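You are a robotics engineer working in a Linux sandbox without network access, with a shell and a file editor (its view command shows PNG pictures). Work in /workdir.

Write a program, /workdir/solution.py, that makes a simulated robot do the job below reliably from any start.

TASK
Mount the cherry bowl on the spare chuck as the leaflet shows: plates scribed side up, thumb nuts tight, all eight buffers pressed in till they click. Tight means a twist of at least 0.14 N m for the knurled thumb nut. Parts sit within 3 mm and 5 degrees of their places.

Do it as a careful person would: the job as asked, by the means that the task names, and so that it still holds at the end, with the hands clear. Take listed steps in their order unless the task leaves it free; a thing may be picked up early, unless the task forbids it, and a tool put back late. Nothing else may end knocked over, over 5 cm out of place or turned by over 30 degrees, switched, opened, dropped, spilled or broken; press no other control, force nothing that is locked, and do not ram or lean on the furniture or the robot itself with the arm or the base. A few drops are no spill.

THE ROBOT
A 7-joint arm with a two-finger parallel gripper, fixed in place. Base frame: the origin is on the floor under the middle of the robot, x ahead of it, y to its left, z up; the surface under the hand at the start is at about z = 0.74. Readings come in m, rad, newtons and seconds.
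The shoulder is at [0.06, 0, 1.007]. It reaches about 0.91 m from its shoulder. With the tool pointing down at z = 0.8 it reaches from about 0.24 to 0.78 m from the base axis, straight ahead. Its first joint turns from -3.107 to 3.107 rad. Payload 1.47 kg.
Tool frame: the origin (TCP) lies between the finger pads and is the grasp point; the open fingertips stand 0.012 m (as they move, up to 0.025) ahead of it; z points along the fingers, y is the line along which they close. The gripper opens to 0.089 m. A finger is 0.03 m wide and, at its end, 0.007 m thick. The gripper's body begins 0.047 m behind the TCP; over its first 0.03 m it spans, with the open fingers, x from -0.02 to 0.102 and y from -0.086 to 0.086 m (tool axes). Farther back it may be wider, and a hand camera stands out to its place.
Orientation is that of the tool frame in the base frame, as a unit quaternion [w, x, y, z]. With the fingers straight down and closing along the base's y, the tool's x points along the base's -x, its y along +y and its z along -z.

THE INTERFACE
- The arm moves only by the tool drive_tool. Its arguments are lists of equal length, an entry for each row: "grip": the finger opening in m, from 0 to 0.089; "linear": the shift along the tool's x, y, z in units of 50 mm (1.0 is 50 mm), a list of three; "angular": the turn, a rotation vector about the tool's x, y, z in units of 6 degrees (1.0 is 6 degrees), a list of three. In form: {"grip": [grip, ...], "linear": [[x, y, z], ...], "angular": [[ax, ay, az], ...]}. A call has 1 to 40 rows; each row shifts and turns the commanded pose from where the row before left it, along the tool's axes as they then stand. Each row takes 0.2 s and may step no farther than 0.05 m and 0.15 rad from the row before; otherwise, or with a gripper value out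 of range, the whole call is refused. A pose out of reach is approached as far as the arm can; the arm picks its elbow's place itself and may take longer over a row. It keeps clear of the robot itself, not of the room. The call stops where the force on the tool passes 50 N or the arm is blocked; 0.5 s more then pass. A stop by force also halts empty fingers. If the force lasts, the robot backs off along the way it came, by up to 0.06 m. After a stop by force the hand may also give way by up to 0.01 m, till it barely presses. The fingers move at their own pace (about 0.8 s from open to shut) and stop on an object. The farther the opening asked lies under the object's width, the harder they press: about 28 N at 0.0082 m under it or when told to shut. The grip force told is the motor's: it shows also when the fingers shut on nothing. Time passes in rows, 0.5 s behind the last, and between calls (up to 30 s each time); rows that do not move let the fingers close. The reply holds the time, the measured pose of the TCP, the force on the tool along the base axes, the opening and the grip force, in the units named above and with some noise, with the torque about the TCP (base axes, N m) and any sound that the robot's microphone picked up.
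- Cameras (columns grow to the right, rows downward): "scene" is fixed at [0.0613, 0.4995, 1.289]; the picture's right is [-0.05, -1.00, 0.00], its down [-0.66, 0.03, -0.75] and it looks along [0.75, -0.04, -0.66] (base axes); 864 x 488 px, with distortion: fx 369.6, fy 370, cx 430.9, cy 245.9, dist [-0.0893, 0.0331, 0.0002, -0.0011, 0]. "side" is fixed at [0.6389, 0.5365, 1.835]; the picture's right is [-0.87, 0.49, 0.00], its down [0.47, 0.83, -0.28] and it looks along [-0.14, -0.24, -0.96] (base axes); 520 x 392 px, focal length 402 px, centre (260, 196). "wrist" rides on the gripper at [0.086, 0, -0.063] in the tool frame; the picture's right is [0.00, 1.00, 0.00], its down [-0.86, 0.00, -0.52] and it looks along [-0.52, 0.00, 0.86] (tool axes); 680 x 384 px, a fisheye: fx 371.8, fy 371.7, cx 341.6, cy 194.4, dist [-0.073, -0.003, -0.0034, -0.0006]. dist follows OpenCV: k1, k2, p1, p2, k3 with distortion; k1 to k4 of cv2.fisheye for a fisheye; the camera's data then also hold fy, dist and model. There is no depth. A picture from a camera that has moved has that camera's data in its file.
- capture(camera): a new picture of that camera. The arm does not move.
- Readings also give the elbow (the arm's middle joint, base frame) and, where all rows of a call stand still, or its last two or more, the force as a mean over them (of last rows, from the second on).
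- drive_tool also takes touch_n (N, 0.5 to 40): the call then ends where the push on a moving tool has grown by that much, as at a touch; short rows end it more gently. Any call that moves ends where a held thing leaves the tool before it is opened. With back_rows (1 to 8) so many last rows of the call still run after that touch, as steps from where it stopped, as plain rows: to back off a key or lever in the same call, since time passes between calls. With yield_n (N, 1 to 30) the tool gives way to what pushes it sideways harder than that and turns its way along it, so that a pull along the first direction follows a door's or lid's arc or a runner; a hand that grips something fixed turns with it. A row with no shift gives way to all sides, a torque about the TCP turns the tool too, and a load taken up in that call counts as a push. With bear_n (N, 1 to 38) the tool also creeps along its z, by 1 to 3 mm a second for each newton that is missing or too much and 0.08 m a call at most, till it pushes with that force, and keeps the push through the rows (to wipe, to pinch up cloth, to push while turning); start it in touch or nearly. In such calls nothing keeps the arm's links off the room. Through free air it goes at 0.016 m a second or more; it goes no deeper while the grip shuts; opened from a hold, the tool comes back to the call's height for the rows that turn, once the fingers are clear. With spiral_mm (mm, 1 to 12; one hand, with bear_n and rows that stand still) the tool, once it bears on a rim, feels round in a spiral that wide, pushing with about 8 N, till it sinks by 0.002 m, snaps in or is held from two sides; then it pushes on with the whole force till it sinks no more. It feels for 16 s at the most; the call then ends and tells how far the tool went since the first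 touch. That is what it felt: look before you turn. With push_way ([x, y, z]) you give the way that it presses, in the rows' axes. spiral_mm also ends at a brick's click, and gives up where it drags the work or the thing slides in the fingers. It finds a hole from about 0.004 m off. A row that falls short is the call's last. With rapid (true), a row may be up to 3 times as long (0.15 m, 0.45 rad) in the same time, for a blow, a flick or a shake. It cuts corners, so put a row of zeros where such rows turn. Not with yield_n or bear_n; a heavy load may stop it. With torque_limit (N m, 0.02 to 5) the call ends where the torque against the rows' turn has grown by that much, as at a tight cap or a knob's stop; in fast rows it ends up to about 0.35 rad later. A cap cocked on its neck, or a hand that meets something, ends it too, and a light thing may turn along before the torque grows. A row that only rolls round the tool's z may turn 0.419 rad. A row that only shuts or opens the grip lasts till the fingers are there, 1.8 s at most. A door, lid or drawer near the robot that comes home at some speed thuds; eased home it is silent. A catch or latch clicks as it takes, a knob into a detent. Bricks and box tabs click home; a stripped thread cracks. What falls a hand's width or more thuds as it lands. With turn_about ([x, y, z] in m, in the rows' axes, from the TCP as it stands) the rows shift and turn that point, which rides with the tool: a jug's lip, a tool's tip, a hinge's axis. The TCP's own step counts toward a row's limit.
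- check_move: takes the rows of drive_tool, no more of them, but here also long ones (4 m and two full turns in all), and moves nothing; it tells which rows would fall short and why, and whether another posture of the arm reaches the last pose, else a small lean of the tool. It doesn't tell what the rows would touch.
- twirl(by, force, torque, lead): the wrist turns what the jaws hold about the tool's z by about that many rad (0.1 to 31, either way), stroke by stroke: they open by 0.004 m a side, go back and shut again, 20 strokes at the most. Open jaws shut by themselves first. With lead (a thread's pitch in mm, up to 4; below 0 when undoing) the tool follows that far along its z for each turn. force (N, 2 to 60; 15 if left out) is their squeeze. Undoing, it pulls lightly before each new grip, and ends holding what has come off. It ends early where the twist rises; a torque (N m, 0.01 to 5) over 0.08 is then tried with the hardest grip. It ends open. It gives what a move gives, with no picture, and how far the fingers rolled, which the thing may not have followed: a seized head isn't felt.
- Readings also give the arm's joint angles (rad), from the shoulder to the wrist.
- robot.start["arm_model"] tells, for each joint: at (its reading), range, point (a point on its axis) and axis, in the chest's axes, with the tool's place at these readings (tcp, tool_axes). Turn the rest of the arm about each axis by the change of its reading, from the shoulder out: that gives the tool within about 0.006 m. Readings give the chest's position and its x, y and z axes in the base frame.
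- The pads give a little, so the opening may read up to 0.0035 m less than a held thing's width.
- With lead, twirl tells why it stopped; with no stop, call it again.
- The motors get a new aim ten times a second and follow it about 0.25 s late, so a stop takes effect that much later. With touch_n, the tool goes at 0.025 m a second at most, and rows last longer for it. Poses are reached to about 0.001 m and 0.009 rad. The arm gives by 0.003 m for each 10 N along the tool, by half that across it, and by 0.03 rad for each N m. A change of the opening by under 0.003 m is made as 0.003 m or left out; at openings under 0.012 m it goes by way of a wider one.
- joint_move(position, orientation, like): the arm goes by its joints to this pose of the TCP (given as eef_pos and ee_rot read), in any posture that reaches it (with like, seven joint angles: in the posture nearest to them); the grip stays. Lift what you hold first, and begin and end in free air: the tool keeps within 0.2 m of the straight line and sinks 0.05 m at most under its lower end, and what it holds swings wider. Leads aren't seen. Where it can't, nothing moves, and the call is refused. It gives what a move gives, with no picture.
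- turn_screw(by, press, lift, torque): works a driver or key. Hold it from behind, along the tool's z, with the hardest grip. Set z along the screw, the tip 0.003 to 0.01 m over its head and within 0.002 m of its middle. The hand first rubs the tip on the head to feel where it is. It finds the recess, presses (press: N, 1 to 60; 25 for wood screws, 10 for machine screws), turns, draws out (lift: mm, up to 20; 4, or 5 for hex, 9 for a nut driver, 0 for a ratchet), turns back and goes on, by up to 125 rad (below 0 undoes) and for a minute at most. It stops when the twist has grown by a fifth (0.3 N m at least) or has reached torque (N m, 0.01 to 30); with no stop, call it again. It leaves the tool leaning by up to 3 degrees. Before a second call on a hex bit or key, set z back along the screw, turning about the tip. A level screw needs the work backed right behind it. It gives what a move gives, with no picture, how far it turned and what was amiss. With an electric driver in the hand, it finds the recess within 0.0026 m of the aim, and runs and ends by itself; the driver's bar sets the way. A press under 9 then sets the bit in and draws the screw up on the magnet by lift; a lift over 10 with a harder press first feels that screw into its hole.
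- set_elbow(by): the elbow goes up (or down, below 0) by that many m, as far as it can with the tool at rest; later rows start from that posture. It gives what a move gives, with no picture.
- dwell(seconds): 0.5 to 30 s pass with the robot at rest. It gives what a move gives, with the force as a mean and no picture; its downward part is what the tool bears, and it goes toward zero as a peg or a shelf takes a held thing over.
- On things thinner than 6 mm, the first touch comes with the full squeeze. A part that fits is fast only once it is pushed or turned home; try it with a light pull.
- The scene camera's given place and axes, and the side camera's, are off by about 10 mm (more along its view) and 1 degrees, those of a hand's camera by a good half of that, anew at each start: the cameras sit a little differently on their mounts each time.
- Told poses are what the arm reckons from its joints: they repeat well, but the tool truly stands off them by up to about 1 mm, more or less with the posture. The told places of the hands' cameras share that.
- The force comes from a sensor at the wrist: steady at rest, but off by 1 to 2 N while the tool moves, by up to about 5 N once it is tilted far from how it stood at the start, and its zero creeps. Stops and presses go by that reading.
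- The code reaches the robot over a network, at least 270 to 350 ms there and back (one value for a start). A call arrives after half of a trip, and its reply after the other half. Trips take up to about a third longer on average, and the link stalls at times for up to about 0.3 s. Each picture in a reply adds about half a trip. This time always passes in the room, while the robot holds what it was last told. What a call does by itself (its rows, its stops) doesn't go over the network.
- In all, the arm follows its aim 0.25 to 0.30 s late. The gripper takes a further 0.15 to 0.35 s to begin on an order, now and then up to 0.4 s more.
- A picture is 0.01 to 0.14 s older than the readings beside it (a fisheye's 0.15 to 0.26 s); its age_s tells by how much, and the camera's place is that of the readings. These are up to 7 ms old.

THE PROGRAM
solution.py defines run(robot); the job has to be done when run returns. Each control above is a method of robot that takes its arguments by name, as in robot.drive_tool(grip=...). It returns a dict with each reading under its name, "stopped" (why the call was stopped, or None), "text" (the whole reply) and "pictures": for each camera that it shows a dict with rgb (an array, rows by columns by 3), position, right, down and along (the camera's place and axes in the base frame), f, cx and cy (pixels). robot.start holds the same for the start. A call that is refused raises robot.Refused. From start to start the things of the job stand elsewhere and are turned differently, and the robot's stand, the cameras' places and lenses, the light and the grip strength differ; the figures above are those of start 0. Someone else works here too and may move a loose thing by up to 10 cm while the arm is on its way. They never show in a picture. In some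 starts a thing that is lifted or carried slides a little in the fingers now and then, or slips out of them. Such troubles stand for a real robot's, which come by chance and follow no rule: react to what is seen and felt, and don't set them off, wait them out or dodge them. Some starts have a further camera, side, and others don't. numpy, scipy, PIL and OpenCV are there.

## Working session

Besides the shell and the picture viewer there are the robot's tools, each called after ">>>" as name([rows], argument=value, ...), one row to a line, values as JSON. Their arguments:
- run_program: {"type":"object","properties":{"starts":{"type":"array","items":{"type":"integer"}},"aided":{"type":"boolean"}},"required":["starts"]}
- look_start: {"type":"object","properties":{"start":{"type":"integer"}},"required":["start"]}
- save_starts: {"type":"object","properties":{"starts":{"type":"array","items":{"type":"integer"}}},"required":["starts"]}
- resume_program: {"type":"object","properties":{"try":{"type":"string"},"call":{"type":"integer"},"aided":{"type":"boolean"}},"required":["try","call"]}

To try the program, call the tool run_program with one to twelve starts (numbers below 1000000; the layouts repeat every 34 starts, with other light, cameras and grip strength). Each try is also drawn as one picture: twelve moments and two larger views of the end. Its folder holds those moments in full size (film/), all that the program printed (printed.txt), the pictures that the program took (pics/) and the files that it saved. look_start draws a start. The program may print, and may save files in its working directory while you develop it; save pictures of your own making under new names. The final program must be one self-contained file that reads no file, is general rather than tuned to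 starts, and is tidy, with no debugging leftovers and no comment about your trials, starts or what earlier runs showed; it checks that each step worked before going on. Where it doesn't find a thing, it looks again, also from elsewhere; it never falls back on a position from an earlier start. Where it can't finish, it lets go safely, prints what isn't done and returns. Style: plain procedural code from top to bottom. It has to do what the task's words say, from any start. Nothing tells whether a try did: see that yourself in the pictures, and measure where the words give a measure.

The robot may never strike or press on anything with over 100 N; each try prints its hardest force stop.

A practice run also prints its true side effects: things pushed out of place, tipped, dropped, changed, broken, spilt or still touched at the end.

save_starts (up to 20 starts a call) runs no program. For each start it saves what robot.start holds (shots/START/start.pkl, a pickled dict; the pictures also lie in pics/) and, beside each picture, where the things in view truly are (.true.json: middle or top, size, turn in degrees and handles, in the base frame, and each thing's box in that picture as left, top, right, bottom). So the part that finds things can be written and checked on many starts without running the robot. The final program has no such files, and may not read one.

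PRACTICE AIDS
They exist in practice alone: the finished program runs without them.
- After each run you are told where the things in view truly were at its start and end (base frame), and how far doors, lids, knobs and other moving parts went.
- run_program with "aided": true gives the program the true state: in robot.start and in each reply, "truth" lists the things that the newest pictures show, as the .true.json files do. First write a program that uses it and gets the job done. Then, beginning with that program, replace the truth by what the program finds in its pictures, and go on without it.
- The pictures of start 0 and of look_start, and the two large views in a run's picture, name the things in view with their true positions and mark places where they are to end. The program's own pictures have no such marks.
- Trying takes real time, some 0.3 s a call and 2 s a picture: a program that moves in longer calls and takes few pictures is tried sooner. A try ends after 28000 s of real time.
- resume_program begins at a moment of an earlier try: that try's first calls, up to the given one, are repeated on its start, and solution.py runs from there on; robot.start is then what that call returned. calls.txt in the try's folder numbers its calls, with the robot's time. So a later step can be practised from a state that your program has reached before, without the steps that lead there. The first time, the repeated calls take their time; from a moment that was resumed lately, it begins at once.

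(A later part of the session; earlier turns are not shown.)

```bash
cd /workdir; cat parts/50_find.py parts/55_locate.py parts/60_survey.py
```

```text
# ---------------------------------------------------------------- finding things in a picture

def colours(view, pixels=None):
    """Masks of the colours that tell the things apart, of the whole picture or at the given pixels."""
    free, red, blue, light = (view[key] if pixels is None else sample(view[key], pixels)
                              for key in ("free", "red", "blue", "light"))
    grey = (red > 0.2) & (red < 0.55) & (np.abs(blue) < 0.2)
    masks = {"bench": (red < 0.17) & (blue > -0.15), "grey": grey, "dark": grey & (light < -0.05),
             "pale": grey & (light > -0.2), "orange": red > 0.95, "brass": (blue < -0.55) & (red < 0.85),
             "cherry": (red > 0.66) & (red < 0.98) & (blue < -0.15) & (blue > -0.52),
             "wood": (red > 0.4) & (red < 0.72) & (blue < -0.22) & (blue > -0.6), "seen": free > 0.99}
    return {name: (mask & masks["seen"]).astype(np.float32) for name, mask in masks.items()}


def share(image, mask):
    """The image's mean under the mask, for each place of the mask."""
    return cv2.filter2D(image, -1, (mask / mask.sum()).astype(np.float32), borderType=cv2.BORDER_CONSTANT)


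def patch(half, step, yaw=0.0):
    """Coordinates, along and across yaw, of the cells of a square mask."""
    x, y = np.meshgrid(*2 * [np.arange(-round(half / step), round(half / step) + 1) * step])
    return x * np.cos(yaw) + y * np.sin(yaw), y * np.cos(yaw) - x * np.sin(yaw)


def level_map(view, height, step, half=0.4):
    """The picture's colours laid out on a level above the bench, and the place of each cell."""
    middle = on_level(view, [view["cx"], view["cy"]], BENCH + height)
    x, y = patch(half, step)
    places = middle + np.stack([x, y, 0 * x], -1)
    return colours(view, project(view, places)), places


def peaks(scores, yaws, places, least, spacing, most):
    """The best (score, pose) pairs from one score map for each yaw."""
    best, which, found = np.max(scores, 0), np.argmax(scores, 0), []
    while len(found) < most and best.max() > least:
        at = np.unravel_index(best.argmax(), best.shape)
        found.append((best[at], flat(*places[at], yaws[which[at]])))
        best[np.linalg.norm(places - places[at], axis=2) < spacing] = -9
    return found


def spot_chuck(view):
    """Score and rough pose of the dark patch whose edges best match the chuck's cross of jaws."""
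    maps, places = level_map(view, JAW_HEIGHT, 2 * MM)
    r = np.hypot(*patch(0.09, 2 * MM))
    around = np.minimum(share(maps["bench"], (r > 0.072) & (r < 0.09)), 0.6) + share(maps["grey"], r < 0.04)
    yaws, scores = np.arange(0, 90, 5) * DEG, []
    for yaw in yaws:
        across, along = np.sort(np.abs(patch(0.09, 2 * MM, yaw)), 0)
        jaws = (along > 0.019) & (along < 0.066) & (across < 0.014)
        gaps = ((across > 0.018) & (r < 0.07)) | ((along > 0.072) & (r < 0.085))
        scores.append(around + share(maps["dark"], jaws) - share(maps["dark"], gaps))
    found = []
    for _, T in peaks(scores, yaws, places, -9, 0.1, 3):
        outline = chuck_outline(view, T)
        _, score = fit([view], lambda x, _: (placed(T @ flat(*x), outline), None), np.zeros(4),
                       (0.005, 0.005, 0.005, 0.05), "g", (6, 4, 2, 2))
        found.append((score, T))
    return max(found, key=lambda spot: spot[0])


def guess_plates(view):
    maps, places = level_map(view, PLATE_THICK, 2.5 * MM)
    yaws, scores = np.arange(0, 360, 8) * DEG, []
    for yaw in yaws:
        x, y = patch(0.072, 2.5 * MM, yaw)
        r = np.hypot(x + 0.055, y)
        outside = np.max([r - PLATE_OUTER, PLATE_INNER - r, (np.abs(y) - x - 0.055) / np.sqrt(2)], 0)
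        scores.append(share(maps["pale"], outside < 0) - share(maps["pale"], (outside > 0.002) & (outside < 0.012)))
    return [T @ pose((-0.055, 0, -PLATE_THICK)) for _, T in peaks(scores, yaws, places, 0.42, 0.04, 8)]


def guess_round(view, colour, height, radius, least, most):
    """Discs of one colour, on a level above the bench, with little of that colour round them."""
    maps, places = level_map(view, height, radius / 9)
    r = np.hypot(*patch(1.5 * radius, radius / 9)) / radius
    score = share(maps[colour], r < 0.9) - 0.7 * share(maps[colour], (r > 1.15) & (r < 1.5))
    return [moved(T, -height * UP) for _, T in peaks([score], [0], places, least, 1.6 * radius, most)]


def lying(place, yaw):
    """Pose of a buffer on its side, with its rubber's middle over place and its top toward yaw."""
    return flat(place[0], place[1], BENCH + 0.009, yaw) @ pose((-0.011, 0, 0), (0, np.pi / 2, 0))


def guess_buffers(view):
    """Orange patches, each explained by the lying buffer whose rubber and pin cover it best."""
    masks = colours(view)
    orange = masks["orange"].copy()
    steel = masks["seen"] - np.maximum(masks["bench"], masks["orange"]) - masks["wood"] / 2
    rubber = rings(PROFILES["buffer"], 12)
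    pin = grid([-0.002, 0.002], [-0.002, 0.002], [-0.0085, -0.001])
    found = []
    for guess in guess_round(view, "orange", 0.009, 0.0105, 0.3, 14):
        middle = project(view, guess[:3, 3] + 0.009 * UP)
        size = int(0.036 * view["f"] / np.linalg.norm(guess[:3, 3] - camera_pose(view)[:3, 3]))
        corner = np.round(middle) - size
        window = [cv2.getRectSubPix(m, (2 * size + 1,) * 2, np.round(middle).tolist()) for m in (orange, steel)]
        best = (0.35, None)
        for yaw in np.arange(0, 360, 10) * DEG:
            T = lying(guess[:3, 3], yaw)
            body, tip = (covered(project(view, apply(T, points)) - corner, window[0].shape) for points in (rubber, pin))
            rim = cv2.dilate(body, np.ones((size // 12 * 2 + 3,) * 2)) - body
            bare = tip * (1 - body)
            score = share(window[0], body) - 0.6 * share(window[0], rim)
            if bare.any():
                score += 0.3 * bare.sum() / tip.sum() * (share(window[1], bare) - 0.4)
            score[np.hypot(*patch(size, 1)) > size / 4.5] = 0
            _, top, _, at = cv2.minMaxLoc(score)
            if top > best[0]:
                best = (top, lying(on_level(view, middle + at - size, BENCH + 0.009), yaw))
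        if best[1] is not None:
            found.append(best[1])
            orange *= 1 - covered(project(view, apply(best[1], rubber)), orange.shape)
    return found


def covered(pixels, shape):
    """Mask of the pixels' convex hull."""
    return cv2.fillConvexPoly(np.zeros(shape, np.float32), cv2.convexHull(np.int32(np.round(pixels * 16))), 1, shift=4)


def guesses(view, kind):
    if kind == "plate":
        return guess_plates(view)
    if kind == "buffer":
        return guess_buffers(view)
    return guess_round(view, *{"nut": ("brass", 0.013, 0.011, 0.35, 8), "plug": ("dark", 0.07, 0.014, 0.6, 4),
                               "bowl": ("cherry", 0.015, 0.062, 0.5, 2)}[kind])


def middle_of(thing):
    return apply(thing["T"], {"plate": (0.055, 0, 0.006), "nut": (0, 0, 0.007), "buffer": (0, 0, 0.011),
                              "plug": (0, 0, 0.055), "bowl": (0, 0, 0.05)}[thing["kind"]])


# ---------------------------------------------------------------- finding a part in any pose

def backdrop(view, solid_list):
    """For every third pixel, where its sight line meets the bench or comes close to one of the solids."""
    ray = rays(view, np.stack(np.indices(view["free"].shape)[::-1, 1::3, 1::3], -1))
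    shape, ray = ray.shape, ray.reshape(-1, 3)
    points, going = camera_pose(view)[:3, 3] + 0.05 * ray, np.flatnonzero(ray[:, 2] < -0.1)
    for _ in range(25):
        steps = np.minimum(distances(points[going], solid_list, False) - 0.002, (BENCH - points[going, 2]) / ray[going, 2])
        points[going] += steps[:, None] * ray[going]
        going = going[steps > 0.0005]
    return points.reshape(shape)


def strays(view, kind):
    """Rough places of the patches in a part's colour that no known thing accounts for."""
    hits = backdrop(view, obstacles())
    alike = [solid for thing in every(kind, "leaflet", "column", *LOOKALIKES[kind]) for solid in solids(thing)]
    odd = distances(hits.reshape(-1, 3), alike, False).reshape(hits.shape[:2]) > 0.005
    patches = (colours(view)[COLOURS[kind]][1::3, 1::3] > 0) & odd & (hits[..., 2] < BENCH + 0.13)
    count, labels, _, middles = cv2.connectedComponentsWithStats(np.uint8(patches))
    areas = (3 * np.linalg.norm(hits - camera_pose(view)[:3, 3], axis=2) / view["f"]) ** 2
    places = []
    for label in range(1, count):
        own = labels == label
        place = on_level(view, 3 * middles[label] + 1, np.median(hits[own, 2]) + 0.01)
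        if 0.6 < areas[own].sum() / SIZES[kind] ** 2 and np.ptp(hits[own], axis=0).max() < 7 * SIZES[kind] and on_bench(place):
            places.append(place)
    return places


def evidence(view, kind, solid_list):
    """A map that is high on a part's colour and low off it; less so where known things are behind or before it."""
    masks = colours(view)
    trust = np.where(backdrop(view, solid_list)[..., 2] < BENCH + 0.001, 1, 0.5).astype(np.float32)
    red, blue = TINTS[kind]
    tint = np.clip((red * view["red"] + blue * view["blue"]) / (red ** 2 + blue ** 2), 0, 1)
    if kind == "plate":
        tint *= masks["pale"]
    return (tint - 0.5) * masks["seen"] * cv2.resize(trust, tint.shape[::-1])


def contrast(view, image, points, reach):
    """For each set of points, how much higher the image is just inside their silhouette than just outside."""
    pixels = project(view, points)
    corners = np.take_along_axis(pixels, (pixels @ rings([(1, 0)], 24)[:, :2].T).argmax(1)[..., None], 1)
    sides = np.roll(corners, -1, 1) - corners
    lengths = np.linalg.norm(sides, axis=2)
    out = reach * sides[..., ::-1] * [1, -1] / (lengths[..., None] + 1e-9)
    steps = sum(sample(image, corners + at * sides - out) - sample(image, corners + at * sides + out)
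                for at in (0.17, 0.5, 0.83))
    return (steps * lengths).sum(1) / lengths.sum(1) / 3


def likeliest(views, maps, kind, place, lean, solid_list, count=120):
    """Score and pose of the part near a place, by random search: resting on the bench with its axis so many
    degrees off the vertical, or, with lean None, in any pose in which it touches something."""
    shell = outline_points(kind) if kind == "plate" else rings(PROFILES[kind], 16)
    middle, size, random = shell.mean(0), SIZES[kind], np.random.default_rng(0)
    free = np.array([lean is None, lean is None, True])

    def frames(turns, places):
        poses = np.tile(np.eye(4), (count, 1, 1))
        poses[:, :3, :3] = turns
        poses[:, :3, 3] = places - turns @ middle
        poses[:, 2, 3] -= lowest(poses, shell) * (lean is not None)
        return poses

    def judge(poses, images, reach):
        gap = np.minimum(clearance(poses, np.vstack([shell, (shell + middle) / 2]), solid_list, False), lowest(poses, shell))
        seen = [contrast(view, image, apply(poses, shell), reach) for view, image in zip(views, images)]
        return np.mean(seen, 0) - 25 * np.maximum(np.abs(gap) - 0.002, 0)

    turns = Rotation.from_rotvec(random.uniform(-np.pi, np.pi, (count, 3)) * free).as_matrix()
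    turns = turns @ pose(turn=(0, (lean or 0) * DEG, 0))[:3, :3]
    places = place + random.normal(0, 0.008 + 0.4 * size, (count, 3))
    for scale in np.geomspace(1, 0.08, 9):
        reach = max(2, 750 * size * scale)
        images = [cv2.GaussianBlur(image, (0, 0), reach / 1.5) for image in maps]
        scores = judge(frames(turns, places), images, reach)
        for _ in range(12 if lean is None else 5):
            steps = scale * random.normal(size=(2, count, 3)) * random.uniform(0.1, 1, (2, count, 1))
            new_turns, new_places = Rotation.from_rotvec(0.7 * steps[0] * free).as_matrix() @ turns, places + 0.4 * size * steps[1]
            new_scores = judge(frames(new_turns, new_places), images, reach)
            better = new_scores > scores
            turns[better], places[better], scores[better] = new_turns[better], new_places[better], new_scores[better]
        order = np.argsort(-scores)
        order[-count // 4:] = order[:count // 4]
        turns, places, scores = turns[order], places[order], scores[order]
    return scores[0], frames(turns, places)[0]


def scribed(views, T):
    """Whether the upper face of a plate shows the scribed arcs."""
    polar = np.array([[r * way(a) + PLATE_THICK * UP for a in np.arange(-38, 39, 2) * DEG]
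                      for r in np.arange(0.031, 0.0815, 0.0005)])
    depths = []
    for view in views:
        pixels = project(view, apply(T, polar))
        light, free = sample(view["light"], pixels), sample(view["free"], pixels)
        dips = np.minimum(light[:-6], light[6:]) - light[3:-3]
        depths.append(np.sort(np.median(dips * (free[3:-3] > 0.99), 1))[-6:].mean())
    LOG("arcs", np.array(depths))
    return max(depths) > 0.04


def exact_plate(views, rough):
    """Score, pose and lean of a plate, from a rough pose that may have the wrong face up. Near the chuck,
    the plate is also looked for on and over the free seats."""
    starts, fits = [rough if rough[2, 2] > 0 else rough @ FLIP], []
    if apart(rough[:3, 3], seat_pose("plate", 0)[:3, 3]) < 0.17:
        starts += [seat_pose("plate", k) @ flat(0, -STUD_RADIUS * turn, height, turn) for k in free_seats("plate")
                   for turn, height in ((0, 0), (0, 0.011), (0.15, 0.008), (-0.15, 0.008), (0, STUD_HEIGHT))]
    for start in starts:
        x, score = fit(views, lambda x, _: (placed(start @ pose(x[:3], x[3:]), plate_outline()), None), np.zeros(6),
                       (0.003, 0.003, 0.003, 0.05, 0.05, 0.05), "r", (8, 5, 3, 2))
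        fits.append((score, start @ pose(x[:3], x[3:])))
    score, top = max(fits, key=lambda one: one[0])
    level = apply(top, outline_points("plate"))[:, 2].max() < BENCH + PLATE_THICK + 0.003
    if level:
        top = flat(*top[:2, 3], BENCH, yaw_of(top))
    T, lean = (top, 0) if scribed(views, top) else (top @ FLIP, 180)
    return score, T, lean if level else None


def pose_in(views, kind, place, solid_list):
    """Score, pose and lean of a part that the views show near a place. A part is hardly ever out of level
    unless something props it up."""
    maps = [evidence(view, kind, solid_list) for view in views]
    near = [solid for solid in solid_list if distances(place[None], [solid], False)[0] < 0.1]
    free_score, free = likeliest(views, maps, kind, place, None, near)
    if kind == "plate":
        return exact_plate(views, free)
    rests = [(*likeliest(views, maps, kind, place, lean, near), lean) for lean in (0, 90, 180)]
    best = max(rests, key=lambda rest: rest[0])
    propped = clearance(free[None], outline_points(kind), near, False)[0] < 0.004
    LOG("poses", kind, [(lean, round(float(score), 3)) for score, _, lean in rests], round(float(free_score), 3), propped)
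    if free_score > best[0] + (0.06 if propped else 0.2):
        return free_score, free, None
    if kind == "nut" and best[2] != 90:
        LOG("tops", [fit_resting(view, kind, rests[0][1], (3, 2))[1] for view in views])
        return rests[0] if np.mean([fit_resting(view, kind, rests[0][1], (3, 2))[1] for view in views]) > 0.75 else rests[2]
    return best


# ---------------------------------------------------------------- getting to know the bench

def begin(robot):
    """Takes the arm's model and the wrist camera's told mount from the start. Returns the first view."""
    start, picture = robot.start, robot.start["pictures"]["wrist"]
    state["model"] = {key: np.array(value, float) for key, value in start["arm_model"].items()}
    state["model"]["chest"] = np.array(start["chest position"])
    axes = np.array([picture["right"], picture["down"], picture["along"]]).T
    camera = pose(picture["position"], Rotation.from_matrix(axes).as_rotvec())
    state.update(now=start, held=None, grip=OPEN, clicks=0, lost=None, things=[],
                 mount=inverse(read_pose(start)) @ camera)
    add("column", flat(*state["model"]["point"][0][:2], BENCH))
    return make_view(picture, tool(), start["finger_gap"])


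def add(kind, T):
    """Lists a thing. Lean: degrees off the vertical if it rests on the bench, else None. Sure: whether that is
    known. Range: how poor the view was that gave its pose. Slack: on its seat, but not fast yet."""
    state["things"].append({"kind": kind, "T": T, "lean": READY.get(kind), "sure": False, "range": 1.0,
                            "seat": None, "slack": False, "troubles": 0, "tried": []})
    return state["things"][-1]


def among(thing, things):
    return any(thing is other for other in things)


def forget(thing):
    state["things"] = [other for other in state["things"] if other is not thing]
    state["lost"] = thing


def every(*kinds):
    return [thing for thing in state["things"] if thing["kind"] in kinds]


def find_chuck(robot, view):
    """Sweeps the camera, high over the benches, till a second look from above confirms the chuck."""
    shoulder, ahead = state["model"]["point"][0], bearing(tool()[:3, 3])
    for turn in (None, 0, -25, 25, -50, 50, -80, 80, -110, 110):
        if turn is not None:
            side = wrap(ahead + turn * DEG)
            view = look_at(robot, apply(flat(*shoulder[:2], BENCH, side), (0.5, 0, JAW_HEIGHT)), 0.37, side, (30, 40))
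        score, T = spot_chuck(view) if view else (0, None)
        if score > 0.3:
            view = look_at(robot, T[:3, 3], 0.37, bearing(T[:3, 3]), (30, 40, 50))
            score, T = spot_chuck(view) if view else (0, None)
            if score > 0.5:
                side = bearing(T[:3, 3])
                state["bench"] = flat(*T[:2, 3], BENCH, side + wrap(yaw_of(T) - side, np.pi / 2))
                add("chuck", moved(state["bench"], JAW_HEIGHT * UP))
                return view
    raise Failed("the chuck was not found")


def leaflet_outline():
    low, rise = np.array([0, LEAFLET_HALF, 0.001]), 0.2 * np.array([np.sin(LEAFLET_LEAN), 0, np.cos(LEAFLET_LEAN)])
    other = low * [1, -1, 1]
    return np.concatenate([line(low, other, (1, 0, 0), 40), line(low, low + rise, (0, -1, 0), 15),
                           line(other, other + rise, (0, 1, 0), 15)], 1)


def find_leaflet(robot):
    """Finds the edges of the leaflet that leans behind the chuck."""
    outline, bench = leaflet_outline(), state["bench"]
    points, inward = outline[0, ::3], outline[2, ::3]
    frames = [bench @ flat(x, y, 0, yaw) for x, y, yaw in
              grid(np.arange(0.1, 0.32, 0.005), np.arange(-0.12, 0.12, 0.006), np.arange(-12, 12.1, 2) * DEG)]
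    for side in (0, 0.1, -0.1):
        view = look_at(robot, apply(bench, (0.17, side, 0)), 0.43, yaw_of(bench), (30, 40, 50))
        if view is None:
            continue
        inside, outside = (project(view, np.array([apply(T, points + d * inward) for T in frames]))
                           for d in (0.005, -0.005))
        scores = (colours(view, inside)["grey"] * colours(view, outside)["bench"]).mean(1)
        if scores.max() > 0.4:
            T = frames[scores.argmax()]
            x, _ = fit([view], lambda x, _: (placed(T @ flat(x[0], x[1], 0, x[2]), outline), None), np.zeros(3),
                       (0.005, 0.005, 0.02), "r")
            add("leaflet", T @ flat(x[0], x[1], 0, x[2]))
            return
    raise Failed("the leaflet's stand was not made out")


def look_round_chuck(robot):
    """Views of the chuck from all sides, near and far, upright and tilted, in the picture's middle and off it."""
    chuck, views = every("chuck")[0], []
    ahead = bearing(chuck["T"][:3, 3])
    for yaw, tilt, distance, aside in ((0, 45, 0.2, 0.04), (50, 0, 0.17, -0.045), (100, 30, 0.22, 0.05),
                                       (145, 0, 0.16, -0.035), (0, 0, 0.16, -0.04), (-50, 25, 0.16, 0.045),
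                                       (-100, 0, 0.22, -0.05), (-145, 15, 0.16, 0.035)):
        target = chuck["T"][:3, 3] + aside * way(ahead + (yaw + 90) * DEG)
        views.append(look_at(robot, target, distance, ahead + yaw * DEG, (tilt, tilt - 10, tilt + 10), chuck))
    return [view for view in views if view]


def calibrate(views):
    """Finds the chuck's exact pose and the camera's true mount together."""
    chuck, told = every("chuck")[0], state["mount"]
    rough = chuck["T"]
    spots = [(view, *spot_chuck(view)) for view in views]
    spots = [(view, T) for view, score, T in spots if score > 0.3 and apart(T[:3, 3], rough[:3, 3]) < 0.04]
    if len(spots) < 5:
        raise Failed("the chuck was not seen well enough")
    spread = np.array([0.01, 0.01, 0.05, 0.006, 0.006, 0.006, 0.012, 0.012, 0.012])

    def poses(x):
        return rough @ flat(x[0], x[1], 0, x[2]), told @ pose(x[3:6], x[6:])

    def errors(x):
        T, mount = poses(x)
        return np.concatenate([(project(view, T[:3, 3], mount) - project(view, spot[:3, 3])) / 3 for view, spot in spots]
                              + [[wrap(yaw_of(spot) - yaw_of(T), np.pi / 2) / 0.04 for _, spot in spots], x / spread])

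    def model(x, view):
        T, mount = poses(x)
        return placed(T, chuck_outline(view, rough)), mount

    near = least_squares(errors, np.zeros(9), x_scale=spread, loss="soft_l1").x
    x, score = fit([view for view, _ in spots], model, near, spread, "g", (10, 8, 5, 3, 2, 2))
    if score < 0.45:
        raise Failed("the camera could not be calibrated on the chuck")
    chuck["T"], state["mount"] = poses(x)


def spot_rack(view):
    """Score and pose of what looks most like the wooden rack."""
    maps, places = level_map(view, 0.018, 3 * MM)
    yaws, scores = np.arange(0, 180, 4) * DEG, []
    for yaw in yaws:
        x, y = np.abs(patch(0.12, 3 * MM, yaw))
        outside = np.maximum(x - RACK_SIZE[0], y - RACK_SIZE[1])
        scores.append(share(maps["wood"], outside < 0) - share(maps["wood"], (outside > 0) & (outside < 0.012)))
    score, T = peaks(scores, yaws, places, -9, 0.1, 1)[0]
    return score * on_bench(T[:3, 3]), moved(T, -0.018 * UP)


def on_bench(place):
    """Whether a place, or each of many, lies on the job's own bench."""
    x, y, _ = apply(inverse(state["bench"]), place).T
    return (x > -0.3) & (x < 0.36) & (y > -0.52) & (y < 0.58)


def hidden(view, points, hiding):
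    """Whether any of these solids stands before any of the points."""
    return distances(np.linspace(points, camera_pose(view)[:3, 3], 60).reshape(-1, 3), hiding, False).min() <= 0


def in_sight(view, point, hiding):
    """Whether a point is in the picture, with no finger and none of these solids before it."""
    around = point + grid([-0.008, 0.008], [-0.008, 0.008], [0])
    return sample(view["free"], project(view, around)).min() > 0.99 and not hidden(view, point, hiding)


def note(view):
    """Brings the list of loose parts up to date with those that lie ready in a view, and returns these."""
    eye, shown = camera_pose(view)[:3, 3], []
    fixed = obstacles(*[thing for thing in loose(*COUNTS) if ready(thing)])
    for kind in COUNTS:
        for guess in guesses(view, kind) if free_seats(kind) else []:
            found = {"kind": kind, "T": guess}
            if not on_bench(middle_of(found)) or not in_sight(view, middle_of(found), fixed):
                continue
            found["T"], found["score"] = fit_resting(view, kind, guess, (4, 2.5, 2))
            if found["score"] < LEAST_SCORE[kind]:
                continue
            middle = middle_of(found)
            found["range"] = np.linalg.norm(middle - eye) ** 2 / (eye[2] - middle[2]) / found["score"]
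            same = [thing for thing in loose(kind) if apart(middle_of(thing), middle) < SIZES[kind]]
            thing = min(same, key=lambda other: apart(middle_of(other), middle)) if same else add(kind, guess)
            if ready(thing):
                if found["range"] < 1.2 * thing["range"] or apart(middle_of(thing), middle) > 0.02 * found["range"]:
                    thing.update(found)
                shown.append(thing)
    for thing in loose(*COUNTS):
        spots = project(view, middle_of(thing) + grid([-0.003, 0.003], [-0.003, 0.003], [0]))
        if not among(thing, shown) and colours(view, spots)["bench"].min() > 0:
            forget(thing)
    return shown


def loose(*kinds):
    return [thing for thing in every(*kinds) if thing["seat"] is None and thing is not state["held"]]


def ready(thing):
    return thing["lean"] == READY[thing["kind"]]


def missing():
    return [kind for kind in COUNTS if len(every(kind)) < COUNTS[kind]]


def bench_looks(turn=None):
    """Targets, distances and yaws for views that cover the bench."""
    spots = apply(state["bench"], [(0.13, -0.3, 0), (-0.11, -0.33, 0), (-0.11, -0.08, 0), (0.13, 0, 0), (-0.11, 0.17, 0),
                                   (-0.11, 0.42, 0), (0.13, 0.35, 0)])
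    return [(spot, 0.33, None if turn is None else bearing(spot) + turn) for spot in spots]


def survey(robot):
    """Looks over the whole bench for the parts and the rack, from other sides too if the rack does not show."""
    for turn in (None, 0, 1.5):
        views = [view for view in (look_at(robot, *look) for look in bench_looks(turn)) if view]
        score, T, view = max(((*spot_rack(view), view) for view in views), key=lambda spot: spot[0])
        if score > 0.5:
            add("rack", fit_resting(view, "rack", T, (6, 3, 2))[0])
        for view in views:
            note(view)
        if every("rack"):
            break
    for thing in loose(*COUNTS):
        thing["sure"] = True


def locate(robot, thing):
    """Finds a part's pose, whatever it is, from above and from three sides. Returns False if it is not there,
    and forgets it then, or if it is a plate that has fallen home onto its seat."""
    kind, middle, slanting = thing["kind"], middle_of(thing), (0, 10, 55, 20, 45)
    looks = [(middle, 0.165 + 1.7 * SIZES[kind], bearing(middle) + turn, tilts, thing)
             for turn, tilts in ((-2, slanting), (0, slanting), (0, (30, 40, 20)), (2, slanting))]
    views = [view for view in (look_at(robot, *look) for look in looks) if view]
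    score, T, lean = pose_in(views, kind, middle, obstacles(thing)) if views else (0, None, None)
    LOG("LOCATE", kind, score, lean, T is not None and middle_of({**thing, "T": T}), T is not None and np.arccos(np.clip(T[2, 2], -1, 1)) / DEG)
    if score < (0.3 if kind == "plate" else 0.16):
        forget(thing)
        return False
    thing.update(T=T, lean=lean, sure=True, range=np.inf)
    for k in free_seats(kind) if kind == "plate" else []:
        if np.abs(apply(T, plate_holes()) - apply(seat_pose(kind, k), plate_holes())).max() < 3 * MM:
            thing.update(T=seat_pose(kind, k), seat=k)
    return thing["seat"] is None


def inspect(robot, thing):
    """Makes sure how a part lies, by a close look from above or else from the sides. Returns whether it is there."""
    for doubt in (False, True):
        if doubt and not locate(robot, thing):
            return False
        if thing["sure"] and ready(thing):
            thing["range"] = np.inf
            view = look_at(robot, middle_of(thing), 0.19, None, (30, 40, 20, 55), thing)
            if view and among(thing, note(view)) and thing["score"] > 0.55:
                if thing["kind"] != "plate" or scribed([view], thing["T"]):
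                    return True
            if not among(thing, state["things"]):
                return False
    return True


def search(robot, turn):
    """Looks where a part was last lost, round the chuck and over the bench, till no part is missing."""
    lost, chuck, tried = state["lost"], every("chuck")[0]["T"][:3, 3], []
    looks = [(chuck - 0.05 * UP + 0.07 * way(yaw), 0.26, yaw, (0, -10, 10, 20))
             for yaw in bearing(chuck) + turn + np.arange(4) * np.pi / 2] + bench_looks(turn)
    if lost:
        spot = middle_of(lost) * [1, 1, 0] + BENCH * UP
        looks = [(spot, 0.3), (spot, 0.3, bearing(spot) + turn, (0, 15, 45))] + looks
    for look in looks:
        view = look_at(robot, *look) if missing() else None
        if view:
            note(view)
            for kind in missing():
                for place in strays(view, kind):
                    if kind in missing() and all(apart(place, other) > 0.02 for other in tried):
                        tried.append(place)
                        stray = add(kind, pose())
                        stray["T"] = pose(place - middle_of(stray))
                        locate(robot, stray)
    state["lost"] = None
```

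```bash
cd /workdir; cat parts/70_grasp.py parts/80_handle.py
```

```text
# ---------------------------------------------------------------- choosing a grasp

def seat_pose(kind, k):
    """Where the k-th part of a kind belongs."""
    chuck = every("chuck")[0]["T"]
    if kind == "plate":
        return chuck @ flat(0, 0, 0, k * np.pi / 2)
    if kind == "nut":
        return seat_pose("plate", k) @ pose(plate_holes()[0])
    if kind == "buffer":
        return seat_pose("plate", k // 2) @ pose(plate_holes()[2 + k % 2])
    return chuck @ pose((0, 0, PLATE_THICK if kind == "bowl" else BORE_FLOOR))


def free_seats(kind):
    return [k for k in range(COUNTS[kind]) if all(thing["seat"] != k for thing in every(kind))]


def pinch(place, yaw, tilt, width):
    """Tool pose at which the fingers, shut to width, reach down to place: by the middle of their ends
    when upright, by their lower corners when tilted."""
    T = hand((0, 0, 0), yaw, tilt)
    tip = apply(T, (-0.015 * np.clip(tilt / (30 * DEG), -1, 1), 0, tip_reach(width)))
    tip[2] = apply(T, (-0.015 * np.sign(tilt), 0, tip_reach(width)))[2]
    return moved(T, place - tip)


def make_grasp(T, width, lay, cost, back=UP):
    """A grasp: the tool's pose, the width held, the hand's tilt for setting the part down, and the way back."""
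    return {"tool": T, "width": width, "lay": lay * DEG, "cost": cost, "back": back}


def useful_pinches(thing):
    """Grasps that take a part to its seat if it lies ready, or else turn it toward lying ready."""
    kind, T, lean = thing["kind"], thing["T"], thing["lean"]
    width, yaws = WIDTHS[kind], np.arange(0, 360, 15) * DEG

    def low(point, height=0.0015):
        return apply(T, point) * [1, 1, 0] + (BENCH + height) * UP

    if kind == "plate":
        tilts = {0: [(0, 0)], 180: [(62, -50), (55, -57)]}.get(lean, [])
        return [make_grasp(pinch(low((0.0538, 0, 0)), yaw_of(T) + side, tilt * DEG, width), width, lay, 0)
                for side in (-np.pi / 2, np.pi / 2) for tilt, lay in tilts]
    if lean == 0 and kind != "buffer":
        place = low((0, 0, 0), {"nut": 0.003, "plug": 0.05, "bowl": 0.0485}[kind])
        return [make_grasp(pinch(place, yaw, 0, width), width, 0, 0) for yaw in yaws]
    if kind == "bowl" and T[2, 2] < 0:
        return [make_grasp(T @ pose(turn=(np.pi, 0, 0)) @ pinch(0.06 * way(yaw) - 0.013 * UP, yaw + side, tilt * DEG, BOWL_WALL),
                           BOWL_WALL, lay, cost)
                for yaw in yaws for side in (-np.pi / 2, np.pi / 2) for tilt, lay, cost in ((-57, 76, 0), (-47, 80, 0.3))]
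    if lean is None or kind == "bowl":
        return []
    if lean == 90:
        to_foot, start = np.arctan2(-T[1, 2], -T[0, 2]), 0.035 if kind == "plug" else 0
        return [make_grasp(pinch(low((0, 0, start + along)), to_foot, tilt * DEG, width), width,
                           tilt if kind == "buffer" else tilt - 90, cost)
                for tilt, along, cost in ((64, 0.0125, 0.05), (58, 0.0135, 0), (52, 0.0155, 0.1), (45, 0.018, 0.3))]
    place = low((0, 0, 0), 0.02 if kind == "plug" else 0.0015)
    return [make_grasp(pinch(place + 0.01 * way(yaw), yaw, -10 * DEG, width), width, 66, 0) for yaw in yaws]


def rough_pinches(thing):
    """Grasps that do for moving a part, however it lies. The hand comes in along its fingers."""
    kind, T, found = thing["kind"], thing["T"], []
    if kind == "plate":
        face = T if T[2, 2] > 0 else T @ FLIP
        ways = [(0.0538 * way(off) + height * UP, off + side, WIDTHS[kind], 3 * abs(off) + 100 * height)
                for off in np.array([0, -12, 12]) * DEG for side in (-np.pi / 2, np.pi / 2) for height in (0.0015, 0.005)]
    elif kind == "bowl":
        face, ways = T, [(0.0485 * UP, yaw, WIDTHS[kind], 0) for yaw in np.arange(0, 360, 15) * DEG]
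    else:
        face, ways, middle = pose(), [], middle_of(thing)
        for turn in np.arange(0, 360, 15) * DEG:
            yaw = np.arctan2(T[1, 2], T[0, 2]) + turn
            spread = (apply(T, outline_points(kind)) - middle) @ way(yaw + np.pi / 2)
            place = middle + (spread.max() + spread.min()) / 2 * way(yaw + np.pi / 2)
            askew = 0.8 * np.hypot(T[0, 2], T[1, 2]) * abs(np.sin(2 * turn)) + 50 * (np.ptp(spread) - WIDTHS[kind])
            ways += [(place + aside * way(yaw) - depth * UP, yaw, np.ptp(spread), askew + 50 * abs(aside) - 100 * depth)
                     for aside, depth in ((0, 0.007), (0, 0.004), (-0.01, 0.007), (0.01, 0.007))]
    for place, yaw, width, cost in ways:
        place[2] = place[2] if kind in ("plate", "bowl") else max(place[2], BENCH + 0.0015)
        for tilt in (0, -20, 15, 30, 45, 56, 64) if width < 0.065 else ():
            goal = face @ pinch(place, yaw, tilt * DEG, width)
            found.append(make_grasp(goal, width, tilt, cost + abs(tilt) * DEG + 1 - abs(goal[2, 2]), -goal[:3, 2]))
    return found


def way_out(thing):
    """The shift that draws a part out from under the chuck's jaws and plates; none if it is not under them."""
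    points = apply(thing["T"], outline_points(thing["kind"])) - every("chuck")[0]["T"][:3, 3]
    depth = PLATE_OUTER + 0.01 - np.hypot(*points[points[:, 2] < -0.01, :2].T).min(initial=1)
    return way(np.arctan2(*points.mean(0)[1::-1])) * np.clip(depth, 0, 0.05) + 0.004 * UP * (depth > 0)


def failures(thing, grasp):
    """How often a grasp much like this one has failed on a part."""
    return sum(np.abs((grasp["tool"] - old) * [1, 1, 1, 20]).max() < 0.2 for old in thing["tried"])


def feasible(thing, options):
    """Those of the grasps that are in reach and clear and have not failed twice, each with its opening, best first."""
    options = [option for option in options if failures(thing, option) < 2]
    found, out, solid_list = [], way_out(thing), obstacles(thing)
    for millimetres in {round(option["width"] / 0.002) * 2 for option in options}:
        group = [option for option in options if round(option["width"] / 0.002) * 2 == millimetres]
        paths = [[moved(option["tool"], shift) for shift in (0 * UP, out, 0.02 * option["back"], 0.04 * option["back"])]
                 for option in group]
        for spare, extra in ((14, 0), (7, 0.8)):
            opening = (millimetres + spare) * MM
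            costs = rate(paths, hand_points(opening, False), 0.001, solid_list)
            found += [{**option, "opening": opening, "cost": option["cost"] + cost + extra + 2 * failures(thing, option)}
                      for option, cost in zip(group, costs) if cost < np.inf]
    return sorted(found, key=lambda option: option["cost"])


def seating(thing, in_hand, opening):
    """The best free seat for a part held like this: its number and the part's pose there; None if there is none."""
    kind = thing["kind"]
    short = 0.0046 if kind == "buffer" else 0.0005
    spins = [0] if kind == "plate" else np.arange(0, 360, 15) * DEG
    options = [(k, seat_pose(kind, k) @ flat(0, 0, 0, spin)) for k in free_seats(kind) for spin in spins]
    paths = [[moved(T @ inverse(in_hand), rise * UP) for rise in (short, 0.015, 0.03)] for _, T in options]
    costs = rate(paths, hand_points(opening, False), 0.0003, obstacles(thing))
    costs += [2 * apart(middle_of({**thing, "T": T}), middle_of(thing)) for _, T in options]
    return options[costs.argmin()] if costs.min() < np.inf else None


def useful_grasp(thing):
    """The best of the useful grasps that can be carried out, or None."""
    for grasp in feasible(thing, useful_pinches(thing))[:4]:
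        if not ready(thing) or seating(thing, inverse(grasp["tool"]) @ thing["T"], grasp["opening"]):
            return grasp
    return None


def back_off(kind):
    """How far the hand draws back from a part that it has set down and that may tip over."""
    return 0.11 if kind == "bowl" else 0.06


def resting_pose(thing):
    """The tool's pose that lays the held part on a free piece of the bench near by, if possible so that it
    can be given a useful grasp there. None if there is no room."""
    kind, grasp, others = thing["kind"], thing["grasp"], obstacles(thing)
    size, chuck = {"plate": 0.06, "bowl": 0.064, "plug": 0.035}.get(kind, 0.015), every("chuck")[0]["T"][:3, 3]
    spots = apply(state["bench"], grid(np.arange(-0.18, 0.17, 0.03), np.arange(-0.39, 0.43, 0.03), [0]))
    reach = np.linalg.norm((spots - state["model"]["point"][0])[:, :2], axis=1)
    room = distances(spots, others) - size
    good = (room > 0.008) & (reach > 0.3) & (reach < 0.66) & (np.linalg.norm((spots - chuck)[:, :2], axis=1) > 0.135 + size)
    costs = 3 * np.linalg.norm(spots - middle_of(thing), axis=1) + 4 * np.abs(reach - 0.5) - 15 * np.minimum(room, 0.06)
    order, fallback = [k for k in np.argsort(costs) if good[k]], None
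    laid = lifted(hand((0, 0, 0), 0, grasp["lay"]), 0, hand_points(grasp["width"]))
    laid = moved(laid, -apply(laid @ thing["in_hand"], outline_points(kind)).mean(0) * [1, 1, 0])
    lean = 90 * round(np.arccos(np.clip((laid @ thing["in_hand"])[2, 2], -1, 1)) / (90 * DEG))
    for batch in (order[:8], order[8:40:2], order[40::4]):
        options = [(costs[k], flat(*spots[k, :2], 0, yaw) @ laid) for k in batch for yaw in np.arange(0, 360, 20) * DEG]
        if not options:
            continue
        paths = [[moved(T, 0.001 * UP), T @ pose((0, 0, -back_off(kind)))] for _, T in options]
        totals = [cost for cost, _ in options] + rate(paths, hand_points(grasp["opening"], False), 0.004, others)
        for k in np.argsort(totals)[:(totals < np.inf).sum()][:60]:
            goal = options[k][1]
            fallback = goal if fallback is None else fallback
            next_grasp = useful_grasp({**thing, "T": goal @ thing["in_hand"], "lean": lean})
            if next_grasp and next_grasp["cost"] < 1:
                return goal
    return fallback


# ---------------------------------------------------------------- taking and putting

def push_down(robot, force, rows=8, **options):
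    """Bears straight down with a force for a moment."""
    return drive(robot, [], rest=rows, bear_n=force, push_way=(-tool()[2, :3]).tolist(), **options)


def above(goal):
    return tool()[2, 3] - goal[2, 3]


def pick(robot, thing, grasp):
    """Takes a part up; one that lies ready after a last look at it from close by."""
    kind, goal = thing["kind"], grasp["tool"]
    thing["tried"].append(goal)
    travel(robot, moved(goal, 0.04 * grasp["back"]), grasp["opening"])
    thing["sure"], view = False, ready(thing) and snap(robot)
    if view and not hidden(view, middle_of(thing) + rings([(SIZES[kind] / 2, 0)], 6), obstacles(thing)):
        found, score = fit_resting(view, kind, thing["T"], (8, 4, 2))
        shift = apart(middle_of({**thing, "T": found}), middle_of(thing))
        LOG("hover", kind, shift * 1000, score)
        if score < 0.3 or shift > 4 * MM:
            raise Setback("the %s is not where it was" % kind)
        goal, thing["T"] = found @ inverse(thing["T"]) @ goal, found
    if drive(robot, [goal], touch_n=4) and miss(goal) > 3 * MM:
        raise Setback("the fingers met something on their way to the %s" % kind)
    drive(robot, [], 0, rest=1)
    drive(robot, [], rest=2)
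    if not holding() or not min(WIDTHS[kind], grasp["width"]) - 0.009 < state["now"]["finger_gap"] < grasp["width"] + 0.004:
        drive(robot, [], grasp["opening"], rest=1)
        raise Setback("the fingers did not shut on the %s" % kind)
    thing.update(in_hand=inverse(tool()) @ thing["T"], grasp=grasp)
    thing["in_hand"][1, 3] = (inverse(goal) @ thing["T"])[1, 3]
    state["held"] = thing
    out = moved(tool(), way_out(thing))
    if drive(robot, [out, moved(out, 0.02 * UP)], step=0.008, touch_n=20):
        release(robot, thing["T"])
        raise Setback("the %s did not come free" % kind)
    thing["tried"] = []


def release(robot, T, seat=None, back=0.045 * UP):
    """Opens the fingers and draws the hand back, leaving the held part at T."""
    thing, state["held"] = state["held"], None
    thing.update(T=T, seat=seat, range=np.inf)
    drive(robot, [], thing["grasp"]["opening"], rest=1)
    drive(robot, [moved(tool(), back)], step=0.015)


def set_down(robot):
    """Lowers the held part till it touches a free piece of the bench, or, if there is none, what is under it."""
    thing = state["held"]
    goal = resting_pose(thing)
    if goal is None:
        goal = moved(tool(), -lowest(tool(), hand_points(thing["grasp"]["width"])) * UP)
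    else:
        travel(robot, moved(goal, 0.018 * UP))
    drive(robot, [moved(goal, -0.004 * UP)], step=0.003, touch_n=2)
    thing["sure"] = ready(thing)
    if thing["kind"] == "plate":
        thing["grasp"]["opening"] = max(thing["grasp"]["opening"], OPEN * (thing["lean"] == 180))
    release(robot, tool() @ thing["in_hand"], back=-back_off(thing["kind"]) * tool()[:3, 2])


def drag_plan(thing):
    """Where to set the shut fingertips on a part, and the shift that draws it toward free room and easy reach.
    None if there is no way to."""
    kind, middle, others, shell = thing["kind"], middle_of(thing), obstacles(thing), outline_points(thing["kind"])
    length, leads = (0.06, (0.25, 0)) if kind == "plate" else (0.024, (-0.15, 0))
    top, options = middle * [1, 1, 0] + apply(thing["T"], shell)[:, 2].max() * UP, []
    for shift in rings([(length, 0)], 18):
        room = clearance(np.array([moved(thing["T"], k * shift / 3) for k in range(4)]), shell, others)
        reach = apart(middle + shift, state["model"]["point"][0])
        if room[1:].min() > min(room[0], 0.003) and on_bench(middle + 2 * shift):
            cost = 60 * max(reach - 0.55, 0.35 - reach, 0) - 100 * min(room[-1], 0.03)
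            options += [(cost + abs(side) / 4 + tilt + choice, pinch(top + lead * shift, bearing(middle) + side, tilt, 0), shift)
                        for side, tilt, _ in grid(np.arange(-150, 180, 30), [0, 20, 35, 45, 55], [0]) * DEG
                        for choice, lead in enumerate(leads)]
    if not options:
        return None
    paths = [[T, moved(T, 0.03 * UP), moved(T, shift)] for _, T, shift in options]
    costs = [cost for cost, _, _ in options] + rate(paths, hand_points(0), 0.001, others)
    return options[costs.argmin()][1:] if costs.min() < np.inf else None


def drag(robot, thing, start, shift):
    """Draws a part over the bench under the shut fingertips."""
    LOG("NOTE drag", thing["kind"], shift, start[:3, 2])
    travel(robot, moved(start, 0.025 * UP), 0)
    thing["sure"] = False
    if not drive(robot, [moved(start, -0.006 * UP)], step=0.003, touch_n=2) or above(start) > 0.004:
        raise Setback("the fingertips did not find the %s" % thing["kind"])
    push_down(robot, 5, 4)
    drive(robot, [moved(tool(), shift)], step=0.004, rest=0, bear_n=5, push_way=(-tool()[2, :3]).tolist())
    rise(robot, 0.04)
    thing["T"] = moved(thing["T"], shift)


# ---------------------------------------------------------------- seating the parts

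def fit_at_heights(robot, kind, T, spread, heights, frame=np.eye(4)):
    """Pose and score of a part near T, in a new picture, trying it at several heights above that."""
    view = snap(robot)
    fits = [fit_part(view, kind, moved(T, height * UP), spread, (9, 5, 3, 2), frame) for height in heights]
    return max(fits, key=lambda one: one[1] - 20 * np.linalg.norm((one[0] - T)[:3, 3]))


def check_grip(robot):
    """Looks at the held plate or nut, which may have slid down in the fingers, and corrects its pose in the hand."""
    thing = state["held"]
    kind, T = thing["kind"], tool() @ thing["in_hand"]
    spread = (0.003, 0.001, 0.002, 0.01, 0.04, 0.06) if kind == "plate" else (0.0005, 0, 0.002, 0, 0, 0)
    found, score = fit_at_heights(robot, kind, T, spread, (0, -0.003, -0.006), tool())
    LOG("grip", kind, (inverse(tool()) @ found - thing["in_hand"])[:3, 3] * 1000, turn_of(inverse(T) @ found) / DEG, score)
    if score > 0.45:
        thing["in_hand"] = inverse(tool()) @ found


def insert(robot, T, start, depth):
    """Lowers the held part toward its pose T, from a start height, till it is no more than depth above it.
    Returns the tool's pose at which it would be home."""
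    thing = state["held"]
    travel(robot, moved(T @ inverse(thing["in_hand"]), start * UP))
    for _ in range(2):
        if thing["kind"] in ("plate", "nut"):
            check_grip(robot)
        goal = T @ inverse(thing["in_hand"])
        drive(robot, [moved(goal, (start - 0.002) * UP)], rest=3)
        drive(robot, [moved(goal, -0.003 * UP)], step=0.003, touch_n=4)
        LOG("touch", (tool() - goal)[:3, 3] * 1000)
        push_down(robot, 5, yield_n=1.5)
        LOG("bear", (tool() - goal)[:3, 3] * 1000)
        if above(goal) > depth:
            push_down(robot, 8, 5, spiral_mm=4)
            LOG("spiral", (tool() - goal)[:3, 3] * 1000)
        if above(goal) <= depth:
            return goal
        rise(robot, start - above(goal) + 0.002)
    raise Setback("the %s would not go in" % thing["kind"])


def check_seated(robot, thing, spread, heights=(0,)):
    """Looks whether a part is on its seat, and returns how far it is above it. If it is not, it counts as loose again."""
    kind, T = thing["kind"], thing["T"]
    found, score = fit_at_heights(robot, kind, T, spread, heights)
    LOG("seated", kind, (found - T)[:3, 3] * 1000, turn_of(inverse(T) @ found) / DEG, score)
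    if score < 0.35 or apart(found[:3, 3], T[:3, 3]) > 4.5 * MM or np.linalg.norm(turn_of(inverse(T) @ found)) > 12 * DEG:
        unseat(thing)
    return found[2, 3] - T[2, 3]


def unseat(thing):
    thing.update(seat=None, slack=False, lean=None, sure=False)
    raise Setback("the %s is not on its seat" % thing["kind"])


def seat_plate(robot, thing, k, T):
    insert(robot, T, 0.03, 0.0025)
    release(robot, T, k)
    if check_seated(robot, thing, (0.001, 0.001, 0.002, 0.02, 0.02, 0.02)) > 3.5 * MM:
        unseat(thing)


def run_down(robot, goal):
    """Turns the nut between the fingers till the twist rises to the torque for tight. Returns whether it did."""
    for _ in range(5):
        state["now"] = robot.twirl(by=24, force=15, torque=NUT_TORQUE, lead=NUT_PITCH)
        if state["now"]["stopped"] or above(goal) < -4 * MM:
            break
    LOG("nut", (tool() - goal)[:3, 3] * 1000)
    return "rose to the torque" in state["now"]["text"]


def seat_nut(robot, thing, k, T):
    goal = insert(robot, T, 0.018, 0.0074)
    state["held"] = None
    thing.update(T=T, seat=k, slack=True)
    for _ in range(4):
        tight = run_down(robot, goal)
        drive(robot, [], thing["grasp"]["opening"], rest=1)
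        rise(robot, 0.04 - above(goal))
        height = check_seated(robot, thing, (0.0005, 0.0005, 0.002, 0, 0, 0), (0, 0.0035, 0.007))
        if tight and height < 2.5 * MM:
            thing["slack"] = False
            return
        LOG("NOTE nut again", tight, height)
        drive(robot, [moved(tool(), (height - above(goal)) * UP)], touch_n=4)
        if tight:
            state["now"] = robot.twirl(by=-3, force=40, lead=-NUT_PITCH)
    raise Failed("a thumb nut did not run down tight")


def seat_buffer(robot, thing, k, T):
    clicks = state["clicks"]
    insert(robot, T, 0.018, 0.0055)
    release(robot, T, k)
    thing.update(slack=state["clicks"] == clicks, troubles=0)
    check_seated(robot, thing, (0.001, 0.001, 0.004, 0.04, 0.04, 0))


def press_in(robot, buffer):
    """Presses on a buffer's top with the shut fingertips, harder and harder, till it clicks."""
    buffer["troubles"] += 1
    if buffer["troubles"] > 3:
        raise Failed("a buffer did not click in")
    options = [pinch(apply(buffer["T"], (0, 0, 0.022)), yaw, 0, 0) for yaw in np.arange(0, 360, 15) * DEG]
    goal = options[rate([[option] for option in options], hand_points(0), 0.002, obstacles(buffer)).argmin()]
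    travel(robot, moved(goal, 0.016 * UP), 0)
    clicks = state["clicks"]
    drive(robot, [moved(goal, -0.003 * UP)], step=0.003, touch_n=3)
    LOG("top", (tool() - goal)[:3, 3] * 1000)
    for force in (15, 26, 38):
        if state["clicks"] == clicks:
            push_down(robot, force)
            LOG("press", force, (tool() - goal)[:3, 3] * 1000, state["clicks"] - clicks)
    if state["clicks"] == clicks:
        drive(robot, [moved(tool(), -0.005 * UP)], step=0.0005, touch_n=9)
        LOG("NOTE press more", (tool() - goal)[:3, 3] * 1000, state["clicks"] - clicks)
    buffer["slack"] = state["clicks"] == clicks
    rise(robot, 0.045)
    check_seated(robot, buffer, (0.0003, 0.0003, 0.004, 0, 0, 0))


def seat_plug(robot, thing, k, T):
    insert(robot, T, 0.028, 0.003)
    push_down(robot, 15, yield_n=2)
    push_down(robot, 1, 4, yield_n=1)
    release(robot, T, k)
    view = snap(robot)
    pad = colours(view, project(view, apply(T, rings([(0.004, 0.07), (0.011, 0.07)], 12))))["dark"].mean()
    LOG("pad", pad)
    if pad < 0.6:
        unseat(thing)


def seat_bowl(robot, thing, k, T):
    insert(robot, T, 0.045, 0.003)
    push_down(robot, 15, yield_n=2)
    push_down(robot, 1, 4, yield_n=1)
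    release(robot, T, k)
    if check_seated(robot, thing, (0.002, 0.002, 0.004, 0, 0, 0)) > 5 * MM:
        unseat(thing)
```

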